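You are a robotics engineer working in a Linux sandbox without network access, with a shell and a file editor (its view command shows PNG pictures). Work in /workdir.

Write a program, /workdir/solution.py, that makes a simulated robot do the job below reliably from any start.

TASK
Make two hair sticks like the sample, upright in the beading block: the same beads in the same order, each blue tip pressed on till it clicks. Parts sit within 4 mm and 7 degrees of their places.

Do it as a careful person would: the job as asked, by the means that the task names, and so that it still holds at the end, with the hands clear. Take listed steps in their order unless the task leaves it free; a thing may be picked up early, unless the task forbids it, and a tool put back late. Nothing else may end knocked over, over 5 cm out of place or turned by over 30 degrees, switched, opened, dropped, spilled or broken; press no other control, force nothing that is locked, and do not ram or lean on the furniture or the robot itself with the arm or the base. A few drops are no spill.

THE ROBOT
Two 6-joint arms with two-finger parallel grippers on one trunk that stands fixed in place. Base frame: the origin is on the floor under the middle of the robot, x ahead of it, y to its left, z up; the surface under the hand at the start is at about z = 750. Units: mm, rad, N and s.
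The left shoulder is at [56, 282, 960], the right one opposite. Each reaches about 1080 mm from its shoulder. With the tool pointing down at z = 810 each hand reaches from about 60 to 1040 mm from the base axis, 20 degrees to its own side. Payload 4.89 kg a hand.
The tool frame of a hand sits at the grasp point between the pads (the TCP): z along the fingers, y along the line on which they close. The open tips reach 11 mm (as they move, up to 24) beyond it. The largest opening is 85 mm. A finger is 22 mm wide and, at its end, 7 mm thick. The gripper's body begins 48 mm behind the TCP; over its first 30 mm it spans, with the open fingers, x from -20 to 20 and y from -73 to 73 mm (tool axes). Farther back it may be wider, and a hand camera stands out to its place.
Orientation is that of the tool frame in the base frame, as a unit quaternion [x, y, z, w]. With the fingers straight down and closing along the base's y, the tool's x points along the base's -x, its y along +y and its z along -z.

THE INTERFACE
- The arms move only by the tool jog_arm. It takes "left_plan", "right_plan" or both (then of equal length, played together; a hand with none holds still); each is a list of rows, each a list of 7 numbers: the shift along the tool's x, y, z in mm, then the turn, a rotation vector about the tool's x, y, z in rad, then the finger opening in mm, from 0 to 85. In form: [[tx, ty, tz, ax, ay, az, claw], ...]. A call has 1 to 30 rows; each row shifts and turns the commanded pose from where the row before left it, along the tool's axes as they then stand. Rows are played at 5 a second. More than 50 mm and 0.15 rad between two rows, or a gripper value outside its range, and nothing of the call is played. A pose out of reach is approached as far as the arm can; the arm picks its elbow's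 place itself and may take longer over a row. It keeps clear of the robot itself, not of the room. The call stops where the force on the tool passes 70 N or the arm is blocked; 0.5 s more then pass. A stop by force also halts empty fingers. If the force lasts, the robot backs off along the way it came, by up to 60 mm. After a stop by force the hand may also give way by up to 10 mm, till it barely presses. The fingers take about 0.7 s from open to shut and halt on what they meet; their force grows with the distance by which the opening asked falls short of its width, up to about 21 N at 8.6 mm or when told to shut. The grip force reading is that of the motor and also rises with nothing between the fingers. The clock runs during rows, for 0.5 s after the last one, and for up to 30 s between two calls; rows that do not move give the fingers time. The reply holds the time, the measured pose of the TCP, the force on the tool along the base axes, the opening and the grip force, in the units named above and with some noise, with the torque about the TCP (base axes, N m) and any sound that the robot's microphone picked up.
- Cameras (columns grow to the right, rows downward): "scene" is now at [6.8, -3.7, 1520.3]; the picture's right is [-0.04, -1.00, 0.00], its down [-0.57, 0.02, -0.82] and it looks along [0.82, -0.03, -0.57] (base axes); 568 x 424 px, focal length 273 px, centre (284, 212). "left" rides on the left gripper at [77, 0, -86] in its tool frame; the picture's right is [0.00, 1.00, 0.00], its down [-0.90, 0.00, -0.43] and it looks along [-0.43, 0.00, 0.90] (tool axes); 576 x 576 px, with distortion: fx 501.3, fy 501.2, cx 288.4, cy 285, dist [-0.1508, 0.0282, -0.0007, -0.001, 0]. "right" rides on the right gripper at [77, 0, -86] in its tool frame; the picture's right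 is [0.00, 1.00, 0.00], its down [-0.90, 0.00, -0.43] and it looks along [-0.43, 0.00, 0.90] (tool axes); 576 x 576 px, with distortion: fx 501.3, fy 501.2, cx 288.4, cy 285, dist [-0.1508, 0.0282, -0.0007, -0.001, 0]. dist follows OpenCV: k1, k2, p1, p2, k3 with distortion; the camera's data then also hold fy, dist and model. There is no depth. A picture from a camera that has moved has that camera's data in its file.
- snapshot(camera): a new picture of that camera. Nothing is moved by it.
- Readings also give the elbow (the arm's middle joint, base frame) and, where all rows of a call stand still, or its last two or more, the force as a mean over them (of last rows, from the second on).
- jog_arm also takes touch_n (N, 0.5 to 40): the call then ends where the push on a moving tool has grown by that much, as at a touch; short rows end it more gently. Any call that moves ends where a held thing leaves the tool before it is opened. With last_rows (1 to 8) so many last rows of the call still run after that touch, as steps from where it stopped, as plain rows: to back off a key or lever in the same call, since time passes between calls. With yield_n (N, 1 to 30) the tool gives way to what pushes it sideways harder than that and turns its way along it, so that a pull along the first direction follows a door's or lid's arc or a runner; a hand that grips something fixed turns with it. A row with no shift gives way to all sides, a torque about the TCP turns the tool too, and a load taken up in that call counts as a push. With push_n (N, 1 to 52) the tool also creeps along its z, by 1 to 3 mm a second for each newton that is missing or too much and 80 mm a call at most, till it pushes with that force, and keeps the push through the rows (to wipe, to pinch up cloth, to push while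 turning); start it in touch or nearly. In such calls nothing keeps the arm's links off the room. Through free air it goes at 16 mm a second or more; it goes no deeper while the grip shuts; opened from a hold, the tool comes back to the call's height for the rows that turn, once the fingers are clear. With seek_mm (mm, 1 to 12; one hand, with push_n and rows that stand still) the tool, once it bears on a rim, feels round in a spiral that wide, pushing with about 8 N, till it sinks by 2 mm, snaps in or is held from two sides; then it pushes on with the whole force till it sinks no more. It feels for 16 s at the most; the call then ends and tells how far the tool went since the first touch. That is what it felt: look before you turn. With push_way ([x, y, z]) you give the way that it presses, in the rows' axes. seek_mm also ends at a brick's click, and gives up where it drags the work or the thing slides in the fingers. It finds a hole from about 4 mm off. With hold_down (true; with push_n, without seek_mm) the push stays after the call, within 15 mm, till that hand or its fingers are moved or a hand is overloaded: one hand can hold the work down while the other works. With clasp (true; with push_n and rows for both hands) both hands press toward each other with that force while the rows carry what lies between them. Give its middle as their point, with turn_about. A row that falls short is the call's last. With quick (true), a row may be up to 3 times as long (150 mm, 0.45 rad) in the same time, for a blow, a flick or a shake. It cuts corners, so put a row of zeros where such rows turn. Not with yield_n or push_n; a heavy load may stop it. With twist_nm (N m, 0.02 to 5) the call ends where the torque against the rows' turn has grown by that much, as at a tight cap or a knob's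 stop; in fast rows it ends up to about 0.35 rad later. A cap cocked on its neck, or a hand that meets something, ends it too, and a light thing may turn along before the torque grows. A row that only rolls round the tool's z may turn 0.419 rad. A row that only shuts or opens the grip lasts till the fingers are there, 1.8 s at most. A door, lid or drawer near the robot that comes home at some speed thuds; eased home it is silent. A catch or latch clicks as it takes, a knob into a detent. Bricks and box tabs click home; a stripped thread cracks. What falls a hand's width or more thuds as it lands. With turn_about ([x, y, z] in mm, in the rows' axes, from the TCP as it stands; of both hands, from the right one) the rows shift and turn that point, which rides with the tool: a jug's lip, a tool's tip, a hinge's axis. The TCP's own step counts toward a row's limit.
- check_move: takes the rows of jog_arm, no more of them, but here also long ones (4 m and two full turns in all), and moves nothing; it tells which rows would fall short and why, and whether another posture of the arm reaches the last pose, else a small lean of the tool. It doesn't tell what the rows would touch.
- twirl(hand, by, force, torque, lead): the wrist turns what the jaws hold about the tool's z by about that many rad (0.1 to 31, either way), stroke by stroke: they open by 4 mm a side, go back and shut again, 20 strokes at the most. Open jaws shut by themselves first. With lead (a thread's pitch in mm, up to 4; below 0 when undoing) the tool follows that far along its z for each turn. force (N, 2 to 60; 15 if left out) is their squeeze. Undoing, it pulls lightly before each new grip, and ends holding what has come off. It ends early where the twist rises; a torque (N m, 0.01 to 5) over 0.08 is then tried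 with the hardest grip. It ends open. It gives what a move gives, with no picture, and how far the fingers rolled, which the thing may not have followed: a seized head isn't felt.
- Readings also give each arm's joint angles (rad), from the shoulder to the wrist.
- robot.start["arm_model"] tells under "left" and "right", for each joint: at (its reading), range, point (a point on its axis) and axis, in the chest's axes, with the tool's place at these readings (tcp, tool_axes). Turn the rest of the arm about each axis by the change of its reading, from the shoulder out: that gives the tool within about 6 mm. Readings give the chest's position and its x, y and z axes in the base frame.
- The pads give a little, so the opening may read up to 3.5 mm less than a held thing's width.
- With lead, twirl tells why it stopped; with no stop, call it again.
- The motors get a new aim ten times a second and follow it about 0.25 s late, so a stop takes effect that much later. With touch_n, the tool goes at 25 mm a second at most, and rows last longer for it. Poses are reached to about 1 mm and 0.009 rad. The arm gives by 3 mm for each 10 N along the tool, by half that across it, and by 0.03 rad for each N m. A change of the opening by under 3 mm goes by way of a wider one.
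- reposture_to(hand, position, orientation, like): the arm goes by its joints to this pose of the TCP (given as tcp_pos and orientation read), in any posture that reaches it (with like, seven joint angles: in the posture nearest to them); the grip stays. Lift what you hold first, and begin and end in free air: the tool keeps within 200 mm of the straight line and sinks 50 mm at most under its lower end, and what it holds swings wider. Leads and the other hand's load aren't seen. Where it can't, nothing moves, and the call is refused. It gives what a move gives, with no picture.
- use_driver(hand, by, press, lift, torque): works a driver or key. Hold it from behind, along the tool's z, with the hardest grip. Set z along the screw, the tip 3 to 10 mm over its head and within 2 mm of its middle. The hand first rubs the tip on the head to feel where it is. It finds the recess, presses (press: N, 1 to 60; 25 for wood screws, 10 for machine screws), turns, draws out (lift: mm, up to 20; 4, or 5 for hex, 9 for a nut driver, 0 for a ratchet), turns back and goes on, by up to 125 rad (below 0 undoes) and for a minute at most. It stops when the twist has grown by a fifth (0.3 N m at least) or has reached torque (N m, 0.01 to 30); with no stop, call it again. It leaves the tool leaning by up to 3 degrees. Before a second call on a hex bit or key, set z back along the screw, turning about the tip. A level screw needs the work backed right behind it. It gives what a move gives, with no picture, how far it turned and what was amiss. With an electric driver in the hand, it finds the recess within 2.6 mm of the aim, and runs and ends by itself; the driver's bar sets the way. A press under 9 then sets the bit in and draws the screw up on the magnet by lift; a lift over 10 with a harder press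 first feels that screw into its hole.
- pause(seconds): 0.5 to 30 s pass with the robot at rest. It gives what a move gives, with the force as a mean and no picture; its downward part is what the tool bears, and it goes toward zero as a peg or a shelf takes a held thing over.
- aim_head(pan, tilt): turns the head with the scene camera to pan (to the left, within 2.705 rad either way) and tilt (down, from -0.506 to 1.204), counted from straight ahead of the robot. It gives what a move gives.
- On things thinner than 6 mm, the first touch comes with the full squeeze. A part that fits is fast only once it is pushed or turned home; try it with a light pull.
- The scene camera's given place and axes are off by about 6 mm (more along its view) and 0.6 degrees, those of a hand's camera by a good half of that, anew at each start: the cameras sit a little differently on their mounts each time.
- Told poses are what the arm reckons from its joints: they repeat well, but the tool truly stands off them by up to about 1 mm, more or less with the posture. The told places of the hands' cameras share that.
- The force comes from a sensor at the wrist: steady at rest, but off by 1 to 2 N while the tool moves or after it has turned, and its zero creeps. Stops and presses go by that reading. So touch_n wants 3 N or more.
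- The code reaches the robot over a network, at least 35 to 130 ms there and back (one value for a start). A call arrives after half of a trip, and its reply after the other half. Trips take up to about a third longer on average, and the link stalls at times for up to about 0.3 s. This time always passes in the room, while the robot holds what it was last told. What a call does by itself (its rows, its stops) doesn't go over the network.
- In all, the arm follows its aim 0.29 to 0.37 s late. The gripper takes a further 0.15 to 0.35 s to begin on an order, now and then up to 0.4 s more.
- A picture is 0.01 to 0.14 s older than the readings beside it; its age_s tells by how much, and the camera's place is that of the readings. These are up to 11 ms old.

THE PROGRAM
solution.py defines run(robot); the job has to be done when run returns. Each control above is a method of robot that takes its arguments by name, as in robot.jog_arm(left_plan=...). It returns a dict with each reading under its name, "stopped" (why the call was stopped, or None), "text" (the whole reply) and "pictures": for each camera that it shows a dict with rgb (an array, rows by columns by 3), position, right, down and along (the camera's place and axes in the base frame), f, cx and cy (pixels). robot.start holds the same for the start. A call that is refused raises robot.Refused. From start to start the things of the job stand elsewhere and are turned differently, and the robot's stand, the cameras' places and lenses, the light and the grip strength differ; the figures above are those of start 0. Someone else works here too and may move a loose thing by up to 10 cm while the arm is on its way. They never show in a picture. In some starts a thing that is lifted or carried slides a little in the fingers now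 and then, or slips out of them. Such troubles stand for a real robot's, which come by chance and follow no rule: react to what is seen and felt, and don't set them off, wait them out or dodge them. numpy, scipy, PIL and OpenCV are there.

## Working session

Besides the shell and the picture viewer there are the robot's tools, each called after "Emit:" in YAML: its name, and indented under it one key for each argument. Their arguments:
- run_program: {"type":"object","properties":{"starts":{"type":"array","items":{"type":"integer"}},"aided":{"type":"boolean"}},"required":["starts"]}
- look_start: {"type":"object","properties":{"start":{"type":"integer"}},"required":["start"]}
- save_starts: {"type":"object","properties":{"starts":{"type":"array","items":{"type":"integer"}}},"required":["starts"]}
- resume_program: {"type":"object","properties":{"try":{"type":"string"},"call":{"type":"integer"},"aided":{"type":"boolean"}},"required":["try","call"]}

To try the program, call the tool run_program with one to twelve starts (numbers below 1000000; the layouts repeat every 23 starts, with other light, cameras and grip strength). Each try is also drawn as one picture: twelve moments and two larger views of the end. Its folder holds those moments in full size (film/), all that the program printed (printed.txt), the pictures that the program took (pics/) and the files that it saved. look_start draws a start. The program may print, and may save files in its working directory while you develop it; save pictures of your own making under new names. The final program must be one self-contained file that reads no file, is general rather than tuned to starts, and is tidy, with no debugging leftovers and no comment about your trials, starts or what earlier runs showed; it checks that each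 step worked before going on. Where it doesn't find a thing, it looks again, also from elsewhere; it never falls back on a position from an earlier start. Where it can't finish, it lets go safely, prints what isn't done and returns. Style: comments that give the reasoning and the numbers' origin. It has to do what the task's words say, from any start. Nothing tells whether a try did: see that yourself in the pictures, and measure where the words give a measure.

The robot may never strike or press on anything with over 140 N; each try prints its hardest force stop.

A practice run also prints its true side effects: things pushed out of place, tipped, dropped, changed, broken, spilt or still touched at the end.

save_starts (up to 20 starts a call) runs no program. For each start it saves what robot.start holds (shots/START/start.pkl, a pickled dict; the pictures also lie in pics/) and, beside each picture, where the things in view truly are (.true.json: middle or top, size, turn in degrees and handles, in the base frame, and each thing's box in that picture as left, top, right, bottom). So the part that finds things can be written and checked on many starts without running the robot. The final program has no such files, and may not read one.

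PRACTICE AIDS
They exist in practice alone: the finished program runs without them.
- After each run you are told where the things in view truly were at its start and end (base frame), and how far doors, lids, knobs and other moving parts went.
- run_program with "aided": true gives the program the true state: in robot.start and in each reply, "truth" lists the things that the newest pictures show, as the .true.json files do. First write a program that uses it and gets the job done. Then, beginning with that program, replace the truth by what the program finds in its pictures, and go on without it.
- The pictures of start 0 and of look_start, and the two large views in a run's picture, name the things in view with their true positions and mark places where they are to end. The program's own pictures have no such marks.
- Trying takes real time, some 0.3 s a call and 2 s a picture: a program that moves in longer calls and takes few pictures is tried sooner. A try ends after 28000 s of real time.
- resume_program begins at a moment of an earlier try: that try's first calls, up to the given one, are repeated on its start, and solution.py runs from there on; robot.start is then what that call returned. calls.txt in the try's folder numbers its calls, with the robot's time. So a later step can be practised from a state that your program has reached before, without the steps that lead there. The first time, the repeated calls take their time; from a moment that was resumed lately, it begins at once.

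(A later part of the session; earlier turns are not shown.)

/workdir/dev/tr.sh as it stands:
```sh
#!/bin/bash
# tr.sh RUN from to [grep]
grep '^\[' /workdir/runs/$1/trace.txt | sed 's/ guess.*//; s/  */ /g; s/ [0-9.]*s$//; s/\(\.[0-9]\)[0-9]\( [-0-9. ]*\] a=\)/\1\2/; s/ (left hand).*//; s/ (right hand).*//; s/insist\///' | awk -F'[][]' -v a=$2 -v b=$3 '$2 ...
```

Emit:
run_program:
  starts: [185,187,188,192,193,195,197,198,202,203,204,206]

```text
start 185: the program ran to its end; ended at 1323 s after 672 calls; force stops 0; side effects: none; picture: runs/021_start185/film.png
truly, at the start (base frame, mm): hair stick middle [695.0, 101.0, 774.0], turned 0.0 degrees; barrel bead middle [745.0, 396.0, 759.0], turned 22.0 degrees; disc bead middle [827.0, 311.0, 763.0], turned 168.0 degrees; round bead middle [703.0, 296.0, 765.0], turned 29.0 degrees; hair stick middle [742.0, 101.0, 774.0], turned 0.0 degrees; barrel bead middle [652.0, -37.0, 759.0], turned -39.0 degrees; disc bead middle [895.0, 60.0, 763.0], turned 174.0 degrees; round bead middle [852.0, -106.0, 765.0], turned -32.0 degrees; small bead middle [676.0, 222.0, 764.0], turned 85.0 degrees; pointed tip middle [629.0, 91.0, 757.0], turned -48.0 degrees; pointed tip middle [773.0, -175.0, 760.0], turned 134.0 degrees; flat paint brush middle [705.0, 435.0, 754.0], turned -98.0 degrees; resin brush middle [748.0, 477.0, 753.0], turned -98.0 degrees; mixing dish middle [840.0, 400.0, 763.0], turned -60.0 degrees; sample middle [882.0, 250.0, 852.0], turned -90.0 degrees; painted t-shirt middle [553.0, 639.0, 782.0], its own corners (two of the hem, then the upper outer ends) [[474.0, 635.0, 751.0], [546.0, 643.0, 751.0], [602.0, 541.0, 751.0], [498.0, 716.0, 751.0]], the middle of its top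 edge [637.0, 617.0, 755.0], 20% lying open
truly, at the end (base frame, mm): hair stick middle [826.0, 139.0, 850.0], turned -57.0 degrees; barrel bead middle [827.0, 59.0, 883.0], turned -46.0 degrees; disc bead middle [827.0, 59.0, 895.0], turned 150.0 degrees; round bead middle [828.0, 139.0, 907.0], turned 18.0 degrees; small bead middle [828.0, 58.0, 921.0], turned -171.0 degrees; hair stick middle [826.0, 59.0, 850.0], turned -83.0 degrees; barrel bead middle [827.0, 139.0, 883.0], turned 69.0 degrees; disc bead middle [827.0, 138.0, 895.0], turned -171.0 degrees; round bead middle [828.0, 58.0, 907.0], turned -30.0 degrees; small bead middle [828.0, 138.0, 921.0], turned 87.0 degrees; pointed tip middle [827.0, 58.0, 936.0], turned -66.0 degrees; pointed tip middle [828.0, 138.0, 936.0], turned 131.0 degrees; polishing cloth middle [571.0, -555.0, 768.0], its own corners [[503.0, -480.0, 755.0], [485.0, -563.0, 756.0], [653.0, -576.0, 751.0], [612.0, -457.0, 751.0]], 24% lying open; painted t-shirt middle [553.0, 639.0, 782.0], its own corners (two of the hem, then the upper outer ends) [[474.0, 635.0, 751.0], [546.0, 643.0, 751.0], [602.0, 541.0, 751.0], [498.0, 716.0, 751.0]], the middle of its top edge [637.0, 617.0, 755.0], 20% lying open; flat paint brush middle [705.0, 435.0, 754.0], turned -98.0 degrees; resin brush middle [748.0, 477.0, 753.0], turned -98.0 degrees
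truly, parts that move: banding wheel turns from 0 (shut) to 360 (open) degrees: -0 at the start, -0 to -0 on the way, -0 at the end; curing lamp drawer slides from 0 (shut) to 100 (open) mm: 0 at the start, 0 to 0 on the way, 0 at the end; curing lamp button slides from 0 (shut) to 2 (open) mm: -0 at the start, -0 to -0 on the way, -0 at the end
[85] The sample, from the collar up: red bead, white bead, green bead, yellow bead
[91] Trying again: there is no room to grip the white bead at [894.  59. 760.].
[101] Trying again: the yellow bead is no longer where it was.
[261] Trying again: there is no room to grip the white bead at [750. 240. 760.].
[423] Trying again: the red bead is no longer where it was.
[433] Trying again: the red bead is no longer where it was.
[443] Trying again: the red bead is no longer where it was.
[453] Trying again: the red bead is no longer where it was.
[492] Trying again: there is no room to grip the white bead at [750. 240. 760.].
[507] Trying again: there is no room to grip the white bead at [750. 241. 760.].
[564] Trying again: the green bead has slid too far in the fingers.
[672] Both hair sticks stand finished in the block.
[672] calls 672 cpu 340 11:51 12:38

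start 187: the program ran to its end; ended at 1164 s after 590 calls; force stops 0; side effects: none; picture: runs/021_start187/film.png
truly, at the start (base frame, mm): hair stick middle [745.0, -50.0, 774.0], turned 0.0 degrees; barrel bead middle [945.0, 17.0, 765.0], turned -11.0 degrees; disc bead middle [797.0, 217.0, 757.0], turned 25.0 degrees; round bead middle [903.0, -145.0, 765.0], turned -13.0 degrees; small bead middle [960.0, -19.0, 764.0], turned -90.0 degrees; hair stick middle [792.0, -50.0, 774.0], turned 0.0 degrees; barrel bead middle [730.0, -250.0, 765.0], turned -77.0 degrees; disc bead middle [897.0, -231.0, 763.0], turned -12.0 degrees; round bead middle [945.0, -249.0, 765.0], turned 90.0 degrees; small bead middle [894.0, -268.0, 764.0], turned 155.0 degrees; pointed tip middle [727.0, 121.0, 767.0], turned 178.0 degrees; pointed tip middle [822.0, -250.0, 767.0], turned 39.0 degrees
truly, at the end (base frame, mm): hair stick middle [874.0, -10.0, 850.0], turned -16.0 degrees; barrel bead middle [873.0, -93.0, 883.0], turned -51.0 degrees; disc bead middle [873.0, -9.0, 895.0], turned 132.0 degrees; round bead middle [873.0, -9.0, 907.0], turned -30.0 degrees; small bead middle [873.0, -93.0, 921.0], turned -111.0 degrees; hair stick middle [874.0, -92.0, 850.0], turned -45.0 degrees; barrel bead middle [873.0, -9.0, 883.0], turned 132.0 degrees; disc bead middle [873.0, -93.0, 895.0], turned -13.0 degrees; round bead middle [873.0, -93.0, 907.0], turned 94.0 degrees; small bead middle [874.0, -9.0, 921.0], turned 165.0 degrees; pointed tip middle [873.0, -9.0, 936.0], turned -79.0 degrees; painted t-shirt middle [603.0, 489.0, 782.0], its own corners (two of the hem, then the upper outer ends) [[524.0, 485.0, 751.0], [596.0, 493.0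, 751.0], [652.0, 391.0, 751.0], [548.0, 566.0, 751.0]], the middle of its top edge [687.0, 467.0, 755.0], 20% lying open
truly, parts that move: banding wheel turns from 0 (shut) to 360 (open) degrees: -0 at the start, -0 to -0 on the way, -0 at the end; curing lamp button slides from 0 (shut) to 2 (open) mm: -0 at the start, -0 to -0 on the way, -0 at the end
[110] The sample, from the collar up: red bead, white bead, green bead, yellow bead
[590] Both hair sticks stand finished in the block.
[590] calls 590 cpu 250 11:50 12:31

start 188: the program ran to its end; ended at 1070 s after 561 calls; force stops 0; side effects: none; picture: runs/021_start188/film.png
truly, at the start (base frame, mm): hair stick middle [745.0, 150.0, 774.0], turned 0.0 degrees; barrel bead middle [845.0, 268.0, 765.0], turned 24.0 degrees; disc bead middle [726.0, 445.0, 755.0], turned 27.0 degrees; round bead middle [671.0, 73.0, 758.0], turned 136.0 degrees; small bead middle [805.0, 291.0, 764.0], turned -36.0 degrees; hair stick middle [792.0, 150.0, 774.0], turned 0.0 degrees; barrel bead middle [775.0, -68.0, 765.0], turned -73.0 degrees; disc bead middle [935.0, -15.0, 763.0], turned -38.0 degrees; round bead middle [954.0, 201.0, 765.0], turned 108.0 degrees; small bead middle [827.0, 34.0, 764.0], turned -4.0 degrees; pointed tip middle [932.0, 39.0, 767.0], turned -176.0 degrees; pointed tip middle [725.0, 36.0, 767.0], turned 77.0 degrees; wooden liner brush middle [765.0, -195.0, 753.0], turned 103.0 degrees; flat paint brush middle [755.0, 485.0, 754.0], turned -98.0 degrees; resin brush middle [788.0, 485.0, 753.0], turned -94.0 degrees; cotton bud middle [835.0, -210.0, 752.0], turned 70.0 degrees
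truly, at the end (base frame, mm): hair stick middle [874.0, 189.0, 850.0], turned -45.0 degrees; barrel bead middle [876.0, 113.0, 883.0], turned 20.0 degrees; disc bead middle [876.0, 113.0, 895.0], turned 121.0 degrees; round bead middle [876.0, 113.0, 907.0], turned -179.0 degrees; small bead middle [876.0, 114.0, 921.0], turned -36.0 degrees; hair stick middle [875.0, 112.0, 850.0], turned -67.0 degrees; barrel bead middle [874.0, 189.0, 883.0], turned -75.0 degrees; disc bead middle [874.0, 189.0, 895.0], turned -22.0 degrees; round bead middle [874.0, 188.0, 907.0], turned 137.0 degrees; small bead middle [873.0, 188.0, 921.0], turned 9.0 degrees; pointed tip middle [874.0, 188.0, 936.0], turned -167.0 degrees; polishing cloth middle [621.0, -505.0, 768.0], its own corners [[553.0, -430.0, 755.0], [535.0, -513.0, 756.0], [702.0, -527.0, 751.0], [662.0, -407.0, 751.0]], 24% lying open; painted t-shirt middle [603.0, 689.0, 782.0], its own corners (two of the hem, then the upper outer ends) [[524.0, 685.0, 751.0], [596.0, 693.0, 751.0], [652.0, 591.0, 751.0], [548.0, 766.0, 751.0]], the middle of its top edge [687.0, 667.0, 755.0], 20% lying open
truly, parts that move: banding wheel turns from 0 (shut) to 360 (open) degrees: -0 at the start, -0 to -0 on the way, -0 at the end
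[85] The sample, from the collar up: red bead, white bead, green bead, yellow bead
[250] Trying again: the green bead is no longer where it was.
[561] Both hair sticks stand finished in the block.
[561] calls 561 cpu 209 11:50 12:28

start 192: the program ran to its end; ended at 1056 s after 545 calls; force stops 0; side effects: none; picture: runs/021_start192/film.png
truly, at the start (base frame, mm): hair stick middle [695.0, 0.0, 774.0], turned 0.0 degrees; barrel bead middle [690.0, 196.0, 765.0], turned -154.0 degrees; disc bead middle [827.0, 196.0, 763.0], turned -47.0 degrees; round bead middle [727.0, -160.0, 765.0], turned -165.0 degrees; small bead middle [728.0, 244.0, 757.0], turned 173.0 degrees; hair stick middle [742.0, 0.0, 774.0], turned 0.0 degrees; barrel bead middle [908.0, -165.0, 765.0], turned 121.0 degrees; disc bead middle [790.0, -112.0, 763.0], turned 85.0 degrees; round bead middle [759.0, -296.0, 757.0], turned -22.0 degrees; small bead middle [805.0, 137.0, 764.0], turned 158.0 degrees; pointed tip middle [669.0, 148.0, 767.0], turned -38.0 degrees; pointed tip middle [710.0, -227.0, 767.0], turned 89.0 degrees; flat paint brush middle [705.0, 335.0, 754.0], turned -98.0 degrees; resin brush middle [738.0, 335.0, 753.0], turned -94.0 degrees; sample middle [882.0, 150.0, 852.0], turned -90.0 degrees; beading block middle [825.0, 0.0, 784.0], turned -90.0 degrees
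truly, at the end (base frame, mm): hair stick middle [824.0, 41.0, 850.0], turned -12.0 degrees; barrel bead middle [824.0, 42.0, 883.0], turned -156.0 degrees; disc bead middle [825.0, -37.0, 895.0], turned -70.0 degrees; round bead middle [824.0, 42.0, 907.0], turned 168.0 degrees; small bead middle [824.0, 43.0, 921.0], turned -156.0 degrees; hair stick middle [825.0, -38.0, 850.0], turned -47.0 degrees; barrel bead middle [824.0, -37.0, 883.0], turned 136.0 degrees; disc bead middle [824.0, 42.0, 895.0], turned 65.0 degrees; round bead middle [824.0, -37.0, 907.0], turned -27.0 degrees; small bead middle [824.0, -36.0, 921.0], turned 142.0 degrees; pointed tip middle [824.0, 42.0, 936.0], turned 25.0 degrees; pointed tip middle [825.0, -37.0, 936.0], turned 25.0 degrees; painted t-shirt middle [553.0, 539.0, 782.0], its own corners (two of the hem, then the upper outer ends) [[474.0, 535.0, 751.0], [546.0, 543.0, 751.0], [602.0, 441.0, 751.0], [498.0, 616.0, 751.0]], the middle of its top edge [637.0, 517.0, 755.0], 20% lying open; polishing cloth middle [571.0, -655.0, 768.0], its own corners [[503.0, -580.0, 755.0], [484.0, -663.0, 756.0], [652.0, -677.0, 751.0], [612.0, -557.0, 751.0]], 24% lying open; flat paint brush middle [705.0, 335.0, 754.0], turned -98.0 degrees; wooden liner brush middle [715.0, -345.0, 753.0], turned 103.0 degrees
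truly, parts that move: banding wheel turns from 0 (shut) to 360 (open) degrees: -0 at the start, -0 to -0 on the way, -0 at the end; curing lamp button slides from 0 (shut) to 2 (open) mm: -0 at the start, -0 to -0 on the way, -0 at the end; curing lamp drawer slides from 0 (shut) to 100 (open) mm: 0 at the start, 0 to 0 on the way, 0 at the end
[93] The sample, from the collar up: red bead, white bead, green bead, yellow bead
[417] Trying again: the green bead is no longer where it was.
[545] Both hair sticks stand finished in the block.
[545] calls 545 cpu 215 11:51 12:29

start 193: the program ran to its end; ended at 1139 s after 584 calls; force stops 0; side effects: none; picture: runs/021_start193/film.png
truly, at the start (base frame, mm): hair stick middle [695.0, 100.0, 774.0], turned 0.0 degrees; barrel bead middle [753.0, 382.0, 757.0], turned 19.0 degrees; disc bead middle [706.0, 284.0, 763.0], turned -31.0 degrees; round bead middle [716.0, 341.0, 758.0], turned -100.0 degrees; hair stick middle [742.0, 100.0, 774.0], turned 0.0 degrees; barrel bead middle [887.0, 161.0, 765.0], turned 142.0 degrees; disc bead middle [903.0, -45.0, 763.0], turned -17.0 degrees; round bead middle [755.0, -163.0, 757.0], turned -12.0 degrees; small bead middle [872.0, -139.0, 756.0], turned -125.0 degrees; pointed tip middle [654.0, 261.0, 757.0], turned 91.0 degrees; pointed tip middle [700.0, -89.0, 767.0], turned 176.0 degrees; wooden liner brush middle [715.0, -245.0, 753.0], turned 103.0 degrees; blue paint jar lid middle [825.0, -175.0, 785.0], turned -80.0 degrees; cotton bud middle [785.0, -260.0, 752.0], turned 70.0 degrees; blue paint jar middle [825.0, -175.0, 768.0], turned -80.0 degrees; cotton bud middle [808.0, -285.0, 752.0], turned 81.0 degrees
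truly, at the end (base frame, mm): hair stick middle [825.0, 139.0, 850.0], turned -41.0 degrees; barrel bead middle [825.0, 139.0, 883.0], turned 86.0 degrees; disc bead middle [824.0, 140.0, 895.0], turned 29.0 degrees; round bead middle [824.0, 140.0, 907.0], turned -16.0 degrees; small bead middle [824.0, 139.0, 921.0], turned -177.0 degrees; hair stick middle [825.0, 61.0, 850.0], turned -69.0 degrees; barrel bead middle [826.0, 62.0, 883.0], turned 132.0 degrees; disc bead middle [826.0, 62.0, 895.0], turned -7.0 degrees; round bead middle [826.0, 62.0, 907.0], turned 0.0 degrees; small bead middle [826.0, 62.0, 921.0], turned -32.0 degrees; pointed tip middle [824.0, 139.0, 936.0], turned -176.0 degrees; polishing cloth middle [571.0, -555.0, 768.0], its own corners [[503.0, -480.0, 755.0], [485.0, -563.0, 756.0], [652.0, -577.0, 751.0], [612.0, -457.0, 751.0]], 24% lying open; painted t-shirt middle [553.0, 639.0, 782.0], its own corners (two of the hem, then the upper outer ends) [[474.0, 635.0, 751.0], [546.0, 643.0, 751.0], [602.0, 541.0, 751.0], [498.0, 716.0, 751.0]], the middle of its top edge [637.0, 617.0, 755.0], 20% lying open; flat paint brush middle [706.0, 435.0, 754.0], turned -100.0 degrees; resin brush middle [738.0, 435.0, 753.0], turned -94.0 degrees
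truly, parts that move: curing lamp button slides from 0 (shut) to 2 (open) mm: -0 at the start, -0 to -0 on the way, -0 at the end; banding wheel turns from 0 (shut) to 360 (open) degrees: -0 at the start, -0 to -0 on the way, -0 at the end
[85] The sample, from the collar up: red bead, white bead, green bead, yellow bead
[486] Trying again: the yellow bead is no longer where it was.
[584] Both hair sticks stand finished in the block.
[584] calls 584 cpu 218 11:51 12:31

start 195: the program ran to its end; ended at 1008 s after 523 calls; force stops 0; side effects: none; picture: runs/021_start195/film.png
truly, at the start (base frame, mm): hair stick middle [745.0, 50.0, 774.0], turned 0.0 degrees; barrel bead middle [787.0, 222.0, 765.0], turned 97.0 degrees; disc bead middle [789.0, 336.0, 758.0], turned 64.0 degrees; round bead middle [725.0, 251.0, 765.0], turned -7.0 degrees; small bead middle [854.0, 201.0, 764.0], turned 77.0 degrees; hair stick middle [792.0, 50.0, 774.0], turned 0.0 degrees; barrel bead middle [830.0, 150.0, 765.0], turned -105.0 degrees; disc bead middle [959.0, -237.0, 755.0], turned -69.0 degrees; round bead middle [794.0, -83.0, 765.0], turned -7.0 degrees; small bead middle [725.0, 161.0, 764.0], turned 179.0 degrees; pointed tip middle [722.0, 212.0, 767.0], turned 104.0 degrees; pointed tip middle [716.0, -101.0, 767.0], turned -94.0 degrees; flat paint brush middle [755.0, 385.0, 754.0], turned -98.0 degrees; wooden liner brush middle [765.0, -295.0, 753.0], turned 103.0 degrees; resin brush middle [800.0, 395.0, 753.0], turned -94.0 degrees; painted t-shirt middle [603.0, 589.0, 782.0], its own corners (two of the hem, then the upper outer ends) [[524.0, 585.0, 751.0], [596.0, 593.0, 751.0], [652.0, 491.0, 751.0], [548.0, 666.0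, 751.0]], the middle of its top edge [687.0, 567.0, 755.0], 20% lying open
truly, at the end (base frame, mm): hair stick middle [874.0, 90.0, 850.0], turned 14.0 degrees; barrel bead middle [877.0, 11.0, 883.0], turned 149.0 degrees; disc bead middle [874.0, 90.0, 895.0], turned 144.0 degrees; round bead middle [874.0, 90.0, 907.0], turned 28.0 degrees; small bead middle [877.0, 12.0, 921.0], turned 60.0 degrees; hair stick middle [876.0, 11.0, 850.0], turned -27.0 degrees; barrel bead middle [874.0, 90.0, 883.0], turned -102.0 degrees; disc bead middle [877.0, 12.0, 895.0], turned -29.0 degrees; round bead middle [877.0, 12.0, 907.0], turned 7.0 degrees; small bead middle [874.0, 90.0, 921.0], turned -140.0 degrees; pointed tip middle [874.0, 90.0, 936.0], turned 179.0 degrees; painted t-shirt middle [603.0, 589.0, 782.0], its own corners (two of the hem, then the upper outer ends) [[524.0, 585.0, 751.0], [596.0, 593.0, 751.0], [652.0, 491.0, 751.0], [548.0, 666.0, 751.0]], the middle of its top edge [687.0, 567.0, 755.0], 20% lying open; polishing cloth middle [621.0, -605.0, 768.0], its own corners [[553.0, -530.0, 755.0], [535.0, -613.0, 756.0], [702.0, -627.0, 751.0], [662.0, -507.0, 751.0]], 24% lying open; flat paint brush middle [755.0, 385.0, 754.0], turned -98.0 degrees
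truly, parts that move: banding wheel turns from 0 (shut) to 360 (open) degrees: -0 at the start, -0 to -0 on the way, -0 at the end; curing lamp drawer slides from 0 (shut) to 100 (open) mm: 0 at the start, 0 to 0 on the way, 0 at the end; curing lamp button slides from 0 (shut) to 2 (open) mm: -0 at the start, -0 to -0 on the way, -0 at the end
[86] The sample, from the collar up: red bead, white bead, green bead, yellow bead
[523] Both hair sticks stand finished in the block.
[523] calls 523 cpu 195 11:51 12:28

start 197: the program ran to its end; ended at 1230 s after 636 calls; force stops 0; side effects: none; picture: runs/021_start197/film.png
truly, at the start (base frame, mm): hair stick middle [745.0, -50.0, 774.0], turned 0.0 degrees; barrel bead middle [866.0, 127.0, 765.0], turned 110.0 degrees; disc bead middle [797.0, 82.0, 763.0], turned 33.0 degrees; round bead middle [780.0, 176.0, 765.0], turned 59.0 degrees; small bead middle [821.0, -111.0, 764.0], turned 158.0 degrees; hair stick middle [792.0, -50.0, 774.0], turned 0.0 degrees; barrel bead middle [865.0, 69.0, 765.0], turned -138.0 degrees; disc bead middle [757.0, -338.0, 759.0], turned -58.0 degrees; round bead middle [927.0, -230.0, 765.0], turned -107.0 degrees; small bead middle [894.0, -275.0, 764.0], turned -60.0 degrees; pointed tip middle [868.0, -168.0, 767.0], turned 3.0 degrees; pointed tip middle [904.0, -160.0, 767.0], turned 8.0 degrees; wooden liner brush middle [765.0, -395.0, 753.0], turned 103.0 degrees; blue paint jar lid middle [875.0, -325.0, 785.0], turned -80.0 degrees; cotton bud middle [835.0, -410.0, 752.0], turned 70.0 degrees; blue paint jar middle [875.0, -325.0, 768.0], turned -80.0 degrees
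truly, at the end (base frame, mm): hair stick middle [876.0, -10.0, 850.0], turned -105.0 degrees; disc bead middle [877.0, -9.0, 895.0], turned -94.0 degrees; round bead middle [877.0, -9.0, 907.0], turned 121.0 degrees; small bead middle [877.0, -9.0, 921.0], turned 170.0 degrees; hair stick middle [877.0, -91.0, 850.0], turned -39.0 degrees; barrel bead middle [877.0, -91.0, 883.0], turned -111.0 degrees; disc bead middle [878.0, -91.0, 895.0], turned -36.0 degrees; round bead middle [878.0, -91.0, 907.0], turned -87.0 degrees; small bead middle [879.0, -91.0, 921.0], turned -42.0 degrees; pointed tip middle [877.0, -9.0, 936.0], turned 5.0 degrees; pointed tip middle [878.0, -91.0, 936.0], turned -42.0 degrees; painted t-shirt middle [603.0, 489.0, 782.0], its own corners (two of the hem, then the upper outer ends) [[524.0, 485.0, 751.0], [596.0, 493.0, 751.0], [652.0, 391.0, 751.0], [548.0, 566.0, 751.0]], the middle of its top edge [687.0, 467.0, 755.0], 20% lying open
truly, parts that move: banding wheel turns from 0 (shut) to 360 (open) degrees: -0 at the start, -0 to -0 on the way, -0 at the end; curing lamp button slides from 0 (shut) to 2 (open) mm: -0 at the start, -0 to -0 on the way, -0 at the end
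[110] The sample, from the collar up: red bead, white bead, green bead, yellow bead
[180] Trying again: the right arm did not arrive: stopped in row 9 (right hand): the held thing left the tool; the commanded pose is now the measured one.
[478] Trying again: the left arm did not arrive: stopped in row 9 (left hand): the held thing left the tool; the commanded pose is now the measured one.
[636] Both hair sticks stand finished in the block.
[636] calls 636 cpu 258 11:51 12:34

start 198: the program ran to its end; ended at 1154 s after 586 calls; force stops 0; side effects: none; picture: runs/021_start198/film.png
truly, at the start (base frame, mm): hair stick middle [745.0, 100.0, 774.0], turned 0.0 degrees; barrel bead middle [874.0, 278.0, 765.0], turned 122.0 degrees; disc bead middle [778.0, 374.0, 758.0], turned 88.0 degrees; small bead middle [934.0, 35.0, 764.0], turned -19.0 degrees; hair stick middle [792.0, 100.0, 774.0], turned 0.0 degrees; barrel bead middle [827.0, -21.0, 765.0], turned -84.0 degrees; disc bead middle [726.0, 301.0, 763.0], turned 104.0 degrees; round bead middle [766.0, -91.0, 765.0], turned 55.0 degrees; small bead middle [884.0, -46.0, 764.0], turned 134.0 degrees; pointed tip middle [812.0, 364.0, 757.0], turned -92.0 degrees; pointed tip middle [942.0, -27.0, 767.0], turned 32.0 degrees; flat paint brush middle [755.0, 435.0, 754.0], turned -98.0 degrees; resin brush middle [788.0, 435.0, 753.0], turned -94.0 degrees; mixing dish middle [890.0, 400.0, 763.0], turned -60.0 degrees; painted t-shirt middle [603.0, 639.0, 782.0], its own corners (two of the hem, then the upper outer ends) [[524.0, 635.0, 751.0], [596.0, 643.0, 751.0], [652.0, 541.0, 751.0], [548.0, 716.0, 751.0]], the middle of its top edge [687.0, 617.0, 755.0], 20% lying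 open; sample middle [932.0, 250.0, 852.0], turned -90.0 degrees
truly, at the end (base frame, mm): hair stick middle [876.0, 140.0, 850.0], turned 37.0 degrees; barrel bead middle [877.0, 140.0, 883.0], turned 118.0 degrees; disc bead middle [878.0, 60.0, 895.0], turned 163.0 degrees; round bead middle [878.0, 60.0, 907.0], turned 38.0 degrees; small bead middle [878.0, 60.0, 921.0], turned 26.0 degrees; hair stick middle [877.0, 60.0, 850.0], turned -125.0 degrees; barrel bead middle [878.0, 60.0, 883.0], turned -115.0 degrees; disc bead middle [878.0, 139.0, 895.0], turned 167.0 degrees; round bead middle [878.0, 139.0, 907.0], turned 79.0 degrees; small bead middle [878.0, 139.0, 921.0], turned 139.0 degrees; pointed tip middle [878.0, 139.0, 936.0], turned 29.0 degrees; polishing cloth middle [621.0, -555.0, 768.0], its own corners [[553.0, -480.0, 755.0], [535.0, -563.0, 756.0], [702.0, -577.0, 751.0], [662.0, -457.0, 751.0]], 24% lying open; painted t-shirt middle [603.0, 639.0, 782.0], its own corners (two of the hem, then the upper outer ends) [[524.0, 635.0, 751.0], [596.0, 643.0, 751.0], [652.0, 541.0, 751.0], [548.0, 716.0, 751.0]], the middle of its top edge [687.0, 617.0, 755.0], 20% lying open; flat paint brush middle [755.0, 435.0, 754.0], turned -98.0 degrees
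truly, parts that move: banding wheel turns from 0 (shut) to 360 (open) degrees: -0 at the start, -0 to -0 on the way, -0 at the end
[86] The sample, from the collar up: red bead, white bead, green bead, yellow bead
[142] Trying again: the stick has slipped out of the fingers.
[586] Both hair sticks stand finished in the block.
[586] calls 586 cpu 229 11:51 12:31

start 202: the program ran to its end; ended at 1017 s after 541 calls; force stops 0; side effects: none; picture: runs/021_start202/film.png
truly, at the start (base frame, mm): hair stick middle [695.0, 100.0, 774.0], turned 0.0 degrees; barrel bead middle [749.0, 375.0, 760.0], turned -132.0 degrees; disc bead middle [689.0, 342.0, 758.0], turned -46.0 degrees; round bead middle [732.0, 307.0, 765.0], turned 16.0 degrees; small bead middle [797.0, 234.0, 764.0], turned -154.0 degrees; hair stick middle [742.0, 100.0, 774.0], turned 0.0 degrees; barrel bead middle [877.0, -2.0, 765.0], turned -7.0 degrees; disc bead middle [738.0, -72.0, 763.0], turned 5.0 degrees; round bead middle [782.0, -150.0, 757.0], turned -153.0 degrees; small bead middle [654.0, -87.0, 757.0], turned 97.0 degrees; pointed tip middle [782.0, 319.0, 767.0], turned 8.0 degrees; pointed tip middle [837.0, -42.0, 767.0], turned 38.0 degrees; flat paint brush middle [705.0, 435.0, 754.0], turned -98.0 degrees; resin brush middle [741.0, 445.0, 753.0], turned -90.0 degrees; wooden liner brush middle [715.0, -245.0, 753.0], turned 103.0 degrees; mixing dish middle [840.0, 400.0, 763.0], turned -60.0 degrees
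truly, at the end (base frame, mm): hair stick middle [824.0, 140.0, 850.0], turned -39.0 degrees; barrel bead middle [822.0, 140.0, 883.0], turned -178.0 degrees; disc bead middle [826.0, 63.0, 895.0], turned -84.0 degrees; round bead middle [826.0, 63.0, 907.0], turned 61.0 degrees; small bead middle [826.0, 63.0, 921.0], turned -171.0 degrees; hair stick middle [826.0, 61.0, 850.0], turned -70.0 degrees; barrel bead middle [826.0, 62.0, 883.0], turned -11.0 degrees; disc bead middle [822.0, 140.0, 895.0], turned 18.0 degrees; round bead middle [822.0, 139.0, 907.0], turned -126.0 degrees; small bead middle [822.0, 139.0, 921.0], turned 156.0 degrees; pointed tip middle [822.0, 140.0, 936.0], turned 35.0 degrees; polishing cloth middle [571.0, -555.0, 768.0], its own corners [[503.0, -480.0, 755.0], [485.0, -563.0, 756.0], [652.0, -577.0, 751.0], [612.0, -457.0, 751.0]], 24% lying open; painted t-shirt middle [553.0, 639.0, 782.0], its own corners (two of the hem, then the upper outer ends) [[474.0, 635.0, 751.0], [546.0, 643.0, 751.0], [602.0, 541.0, 751.0], [498.0, 716.0, 751.0]], the middle of its top edge [637.0, 617.0, 755.0], 20% lying open; flat paint brush middle [705.0, 435.0, 753.0], turned -98.0 degrees; resin brush middle [741.0, 444.0, 753.0], turned -90.0 degrees
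truly, parts that move: curing lamp button slides from 0 (shut) to 2 (open) mm: -0 at the start, -0 to -0 on the way, -0 at the end; banding wheel turns from 0 (shut) to 360 (open) degrees: -0 at the start, -0 to -0 on the way, -0 at the end
[85] The sample, from the collar up: red bead, white bead, green bead, yellow bead
[411] Trying again: the green bead is no longer where it was.
[541] Both hair sticks stand finished in the block.
[541] calls 541 cpu 204 11:50 12:27

start 203: the program ran to its end; ended at 1094 s after 568 calls; force stops 0; side effects: none; picture: runs/021_start203/film.png
truly, at the start (base frame, mm): hair stick middle [695.0, 50.0, 774.0], turned 0.0 degrees; barrel bead middle [748.0, 315.0, 759.0], turned 40.0 degrees; round bead middle [624.0, 66.0, 758.0], turned -43.0 degrees; small bead middle [738.0, 251.0, 764.0], turned -22.0 degrees; hair stick middle [742.0, 50.0, 774.0], turned 0.0 degrees; barrel bead middle [695.0, 223.0, 765.0], turned -53.0 degrees; disc bead middle [702.0, -216.0, 758.0], turned -48.0 degrees; round bead middle [775.0, -153.0, 765.0], turned 56.0 degrees; small bead middle [699.0, -148.0, 764.0], turned 129.0 degrees; pointed tip middle [830.0, 257.0, 767.0], turned -11.0 degrees; pointed tip middle [861.0, -111.0, 767.0], turned 168.0 degrees; flat paint brush middle [705.0, 385.0, 754.0], turned -98.0 degrees; resin brush middle [738.0, 385.0, 753.0], turned -95.0 degrees; wooden liner brush middle [715.0, -295.0, 753.0], turned 104.0 degrees; painted t-shirt middle [553.0, 589.0, 782.0], its own corners (two of the hem, then the upper outer ends) [[474.0, 585.0, 751.0], [546.0, 593.0, 751.0], [602.0, 491.0, 751.0], [498.0, 666.0, 751.0]], the middle of its top edge [637.0, 567.0, 755.0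], 20% lying open; mixing dish middle [840.0, 350.0, 763.0], turned -60.0 degrees
truly, at the end (base frame, mm): hair stick middle [826.0, 91.0, 850.0], turned -39.0 degrees; barrel bead middle [827.0, 92.0, 883.0], turned -26.0 degrees; disc bead middle [827.0, 9.0, 895.0], turned -28.0 degrees; round bead middle [827.0, 8.0, 907.0], turned -28.0 degrees; small bead middle [827.0, 8.0, 921.0], turned 60.0 degrees; hair stick middle [826.0, 9.0, 850.0], turned -69.0 degrees; barrel bead middle [827.0, 9.0, 883.0], turned 20.0 degrees; disc bead middle [827.0, 92.0, 895.0], turned -10.0 degrees; round bead middle [827.0, 92.0, 907.0], turned 90.0 degrees; small bead middle [828.0, 92.0, 921.0], turned 138.0 degrees; pointed tip middle [827.0, 92.0, 936.0], turned -18.0 degrees; painted t-shirt middle [553.0, 589.0, 782.0], its own corners (two of the hem, then the upper outer ends) [[474.0, 585.0, 751.0], [546.0, 593.0, 751.0], [602.0, 491.0, 751.0], [498.0, 666.0, 751.0]], the middle of its top edge [637.0, 567.0, 755.0], 20% lying open; polishing cloth middle [571.0, -605.0, 768.0], its own corners [[503.0, -530.0, 755.0], [485.0, -613.0, 756.0], [652.0, -627.0, 751.0], [612.0, -507.0, 751.0]], 24% lying open; flat paint brush middle [705.0, 385.0, 754.0], turned -98.0 degrees; resin brush middle [738.0, 385.0, 753.0], turned -95.0 degrees; wooden liner brush middle [716.0, -295.0, 753.0], turned 104.0 degrees
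truly, parts that move: banding wheel turns from 0 (shut) to 360 (open) degrees: -0 at the start, -0 to -0 on the way, -0 at the end
[91] The sample, from the collar up: red bead, white bead, green bead, yellow bead
[568] Both hair sticks stand finished in the block.
[568] calls 568 cpu 219 11:52 12:31

start 204: the program ran to its end; ended at 1483 s after 753 calls; force stops 0; side effects: none; picture: runs/021_start204/film.png
truly, at the start (base frame, mm): hair stick middle [745.0, 0.0, 774.0], turned 0.0 degrees; barrel bead middle [794.0, 194.0, 765.0], turned 5.0 degrees; disc bead middle [749.0, 129.0, 763.0], turned -82.0 degrees; round bead middle [818.0, 139.0, 765.0], turned 1.0 degrees; small bead middle [722.0, 246.0, 756.0], turned -174.0 degrees; hair stick middle [792.0, 0.0, 774.0], turned 0.0 degrees; barrel bead middle [763.0, -280.0, 757.0], turned 112.0 degrees; disc bead middle [875.0, 112.0, 763.0], turned 137.0 degrees; round bead middle [680.0, -176.0, 757.0], turned 69.0 degrees; small bead middle [863.0, -126.0, 764.0], turned 158.0 degrees; pointed tip middle [958.0, -49.0, 767.0], turned 20.0 degrees; pointed tip middle [959.0, 78.0, 767.0], turned -104.0 degrees; wooden liner brush middle [765.0, -345.0, 753.0], turned 103.0 degrees; blue paint jar lid middle [875.0, -275.0, 785.0], turned -80.0 degrees; flat paint brush middle [755.0, 335.0, 754.0], turned -98.0 degrees; cotton bud middle [835.0, -360.0, 752.0], turned 70.0 degrees
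truly, at the end (base frame, mm): hair stick middle [875.0, 40.0, 850.0], turned -4.0 degrees; barrel bead middle [875.0, -40.0, 883.0], turned 63.0 degrees; small bead middle [722.0, 246.0, 756.0], turned -174.0 degrees; hair stick middle [875.0, -40.0, 850.0], turned -84.0 degrees; disc bead middle [875.0, 112.0, 763.0], turned 137.0 degrees; round bead middle [680.0, -176.0, 757.0], turned 69.0 degrees; painted t-shirt middle [603.0, 539.0, 782.0], its own corners (two of the hem, then the upper outer ends) [[524.0, 535.0, 751.0], [596.0, 543.0, 751.0], [652.0, 441.0, 751.0], [548.0, 616.0, 751.0]], the middle of its top edge [687.0, 517.0, 755.0], 20% lying open; polishing cloth middle [621.0, -655.0, 768.0], its own corners [[553.0, -580.0, 755.0], [534.0, -663.0, 756.0], [702.0, -677.0, 751.0], [662.0, -557.0, 751.0]], 24% lying open
truly, parts that move: banding wheel turns from 0 (shut) to 360 (open) degrees: -0 at the start, -0 to -0 on the way, -0 at the end; curing lamp button slides from 0 (shut) to 2 (open) mm: -0 at the start, -0 to -0 on the way, -0 at the end; red jewellery box lid turns from 0 (shut) to 105 (open) degrees: -0 at the start, -0 to -0 on the way, -0 at the end; curing lamp drawer slides from 0 (shut) to 100 (open) mm: 0 at the start, 0 to 0 on the way, 0 at the end; hair dryer switch slides from 0 (shut) to 24 (open) mm: -0 at the start, -0 to -0 on the way, -0 at the end
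[93] The sample, from the collar up: red bead, white bead, green bead, yellow bead
[458] Trying again: no camera can get a view of [1167.   48.  761.].
[564] Trying again: no camera can get a view of [1023.   41.  762.].
[753] Not done: the left hair stick: no loose white bead is to be seen.
[753] calls 753 cpu 296 11:50 12:37

start 206: the program ran to its end; ended at 1054 s after 540 calls; force stops 0; side effects: none; picture: runs/021_start206/film.png
truly, at the start (base frame, mm): hair stick middle [695.0, 50.0, 774.0], turned 0.0 degrees; barrel bead middle [669.0, 255.0, 765.0], turned -108.0 degrees; disc bead middle [908.0, 39.0, 763.0], turned -47.0 degrees; round bead middle [724.0, 293.0, 757.0], turned 175.0 degrees; small bead middle [635.0, 89.0, 756.0], turned -160.0 degrees; hair stick middle [742.0, 50.0, 774.0], turned 0.0 degrees; barrel bead middle [736.0, -212.0, 757.0], turned -168.0 degrees; disc bead middle [904.0, -151.0, 763.0], turned 178.0 degrees; round bead middle [812.0, -167.0, 765.0], turned -45.0 degrees; small bead middle [857.0, -140.0, 764.0], turned 128.0 degrees; pointed tip middle [776.0, 162.0, 767.0], turned -166.0 degrees; pointed tip middle [724.0, -105.0, 767.0], turned -125.0 degrees; flat paint brush middle [705.0, 385.0, 754.0], turned -98.0 degrees; wooden liner brush middle [715.0, -295.0, 753.0], turned 103.0 degrees; resin brush middle [738.0, 385.0, 753.0], turned -94.0 degrees; blue paint jar lid middle [825.0, -225.0, 785.0], turned -80.0 degrees
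truly, at the end (base frame, mm): hair stick middle [827.0, 89.0, 850.0], turned -38.0 degrees; barrel bead middle [828.0, 89.0, 883.0], turned -55.0 degrees; disc bead middle [826.0, 12.0, 895.0], turned -3.0 degrees; round bead middle [828.0, 89.0, 907.0], turned -165.0 degrees; small bead middle [829.0, 89.0, 921.0], turned -123.0 degrees; hair stick middle [825.0, 11.0, 850.0], turned -70.0 degrees; barrel bead middle [826.0, 12.0, 883.0], turned -155.0 degrees; disc bead middle [828.0, 89.0, 895.0], turned -176.0 degrees; round bead middle [826.0, 13.0, 907.0], turned -55.0 degrees; small bead middle [826.0, 12.0, 921.0], turned 116.0 degrees; pointed tip middle [828.0, 88.0, 936.0], turned -174.0 degrees; painted t-shirt middle [553.0, 589.0, 782.0], its own corners (two of the hem, then the upper outer ends) [[474.0, 585.0, 751.0], [546.0, 593.0, 751.0], [602.0, 491.0, 751.0], [498.0, 666.0, 751.0]], the middle of its top edge [637.0, 567.0, 755.0], 20% lying open; polishing cloth middle [571.0, -605.0, 768.0], its own corners [[503.0, -530.0, 755.0], [485.0, -613.0, 756.0], [652.0, -627.0, 751.0], [612.0, -507.0, 751.0]], 24% lying open; flat paint brush middle [705.0, 385.0, 754.0], turned -98.0 degrees; resin brush middle [738.0, 385.0, 753.0], turned -94.0 degrees; wooden liner brush middle [715.0, -295.0, 753.0], turned 103.0 degrees
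truly, parts that move: banding wheel turns from 0 (shut) to 360 (open) degrees: -0 at the start, -0 to -0 on the way, -0 at the end
[90] The sample, from the collar up: red bead, white bead, green bead, yellow bead
[540] Both hair sticks stand finished in the block.
[540] calls 540 cpu 216 11:51 12:29
```

```bash
cd /workdir; sed -n 5,30p runs/021_start204/trace.txt | cut -c1-160 | grep -v '^\[' ; W=200 dev/tr.sh 021_start204 90 760 'examine|PRINT' | grep -E 'None|white|PRINT|SETBACK'; grep -n 'examine' runs/021_start204/trace.txt | grep 'guess white' | sed 's/  */ /g' | cut -c1-250
```

```text
   red bead c=[ 762.78 -280.42  757.55] a=[0.07 0.02 1.  ] cl=3.08 cr=0.81
   white bead c=[ 988.4  -233.69  761.19] a=[ 0.24 -0.86  0.44] cl=2.61 cr=0.94
   red bead c=[1010.93  193.98  760.19] a=[0.22 0.61 0.76] cl=1.48 cr=0.30
   white bead c=[749.12 129.13 763.56] a=[-0.03  0.05  1.  ] cl=3.70 cr=0.82
   stick c=[791.23   0.88 772.75] a=[ 0. -1.  0.] cl=1.37 cr=0.31
   green bead c=[ 679.86 -176.59  757.69] a=[0.02 0.02 1.  ] cl=2.69 cr=0.77
   stick c=[744.28   0.62 772.75] a=[-0. -1. -0.] cl=1.34 cr=0.26
   red bead c=[794.77 193.17 765.34] a=[0.03 0.04 1.  ] cl=3.10 cr=0.80
   white bead c=[876.29 112.64 763.85] a=[ 0.03 -0.09  1.  ] cl=3.04 cr=0.53
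   green bead c=[819.4  137.9  766.34] a=[0.02 0.13 0.99] cl=2.70 cr=0.65
   yellow bead c=[722.44 244.49 756.25] a=[0.01 0.04 1.  ] cl=3.78 cr=0.63
   white bead c=[1166.54   47.77  760.77] a=[0.48 0.68 0.55] cl=1.90 cr=0.41
   yellow bead c=[1133.48 -233.88  757.86] a=[-0.38  0.22  0.9 ] cl=1.99 cr=0.25
   yellow bead c=[ 862.87 -125.59  764.37] a=[ 0.03 -0.06  1.  ] cl=4.15 cr=0.82
   blue tip c=[958.73 -49.51 767.59] a=[ 0.    0.13 -0.99] cl=2.72 cr=0.85
   blue tip c=[959.64  78.07 767.99] a=[-0.03 -0.09  1.  ] cl=2.46 cr=0.84 51.6s
[93] PRINT The sample, from the collar up: red bead, white bead, green bead, yellow bead
[106] examine None
[162] examine None
[274] examine white bead c=[749.1 128.72 763. ] a=[0. 0. 1.] cl=3.03 cr=0.75
[458] examine None
[458] examine SETBACK no camera can get a view of [1167. 48. 761.]
[458] PRINT Trying again: no camera can get a view of [1167. 48. 761.].
[466] examine None
[473] examine None
[492] examine None
[558] examine None
[564] examine None
[564] examine SETBACK no camera can get a view of [1023. 41. 762.]
[564] PRINT Trying again: no camera can get a view of [1023. 41. 762.].
[578] examine None
[611] examine None
[624] examine None
[697] examine None
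[712] examine None
[732] examine None
[738] examine None
[753] PRINT Not done: the left hair stick: no loose white bead is to be seen.
[753] PRINT calls 753 cpu 296 11:50 12:37
27:[106] examine None guess white bead c=[876.29 112.64 763.85] a=[ 0.03 -0.09 1. ] cl=3.04 cr=0.53 3.3s
47:[162] examine None guess white bead c=[875. 111.54 763.89] a=[0.07 0.07 0.99] cl=3.23 cr=0.53 5.0s
92:[274] examine white bead c=[749.12 128.72 763. ] a=[0. 0. 1.] cl=3.03 cr=0.75 guess white bead c=[749.16 127.6 763.78] a=[-0.07 -0.05 1. ] cl=3.92 cr=0.78 4.5s
169:[458] examine None guess white bead c=[ 988.4 -233.69 761.19] a=[ 0.24 -0.86 0.44] cl=2.61 cr=0.94 2.2s
172:[466] examine None guess white bead c=[1081.66 102.35 759.63] a=[0.64 0.09 0.76] cl=1.02 cr=0.43 3.9s
173:[473] examine None guess white bead c=[ 992.52 -227.6 752.99] a=[ 0.01 -0.17 0.98] cl=2.25 cr=0.58 2.5s
174:[492] examine None guess white bead c=[782.28 258.05 761.82] a=[-0.96 0.19 0.2 ] cl=1.37 cr=0.19 2.2s
175:[558] examine None guess white bead c=[ 863.45 -450.28 760.69] a=[ 0.46 -0.68 0.57] cl=3.05 cr=0.19 6.2s
176:[564] examine None guess white bead c=[1030.62 -110.81 759.62] a=[-0.29 -0.57 0.77] cl=2.10 cr=0.47 1.6s
179:[578] examine None guess white bead c=[1028.12 -108.31 761.73] a=[-0.44 -0.86 0.26] cl=1.84 cr=0.49 2.1s
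180:[611] examine None guess white bead c=[1027.93 108.28 761.41] a=[ 0.83 -0.41 0.38] cl=2.03 cr=0.49 6.3s
181:[624] examine None guess white bead c=[ 984.69 -216.11 758.91] a=[ 0.85 -0.53 -0.02] cl=2.16 cr=0.35 2.5s
182:[697] examine None guess white bead c=[ 872.1 -445.21 757.24] a=[-0.17 0.21 0.96] cl=3.29 cr=0.25 3.1s
183:[712] examine None guess white bead c=[1033.87 -97. 756.82] a=[ 0.12 -0.18 0.98] cl=2.13 cr=0.62 2.8s
184:[732] examine None guess white bead c=[1033.84 -92.94 755.34] a=[ 0.02 -0.03 1. ] cl=2.21 cr=0.57 2.4s
185:[738] examine None guess white bead c=[ 987.01 -211.27 757.29] a=[ 0.16 -0.22 0.96] cl=2.27 cr=0.35 2.0s
```

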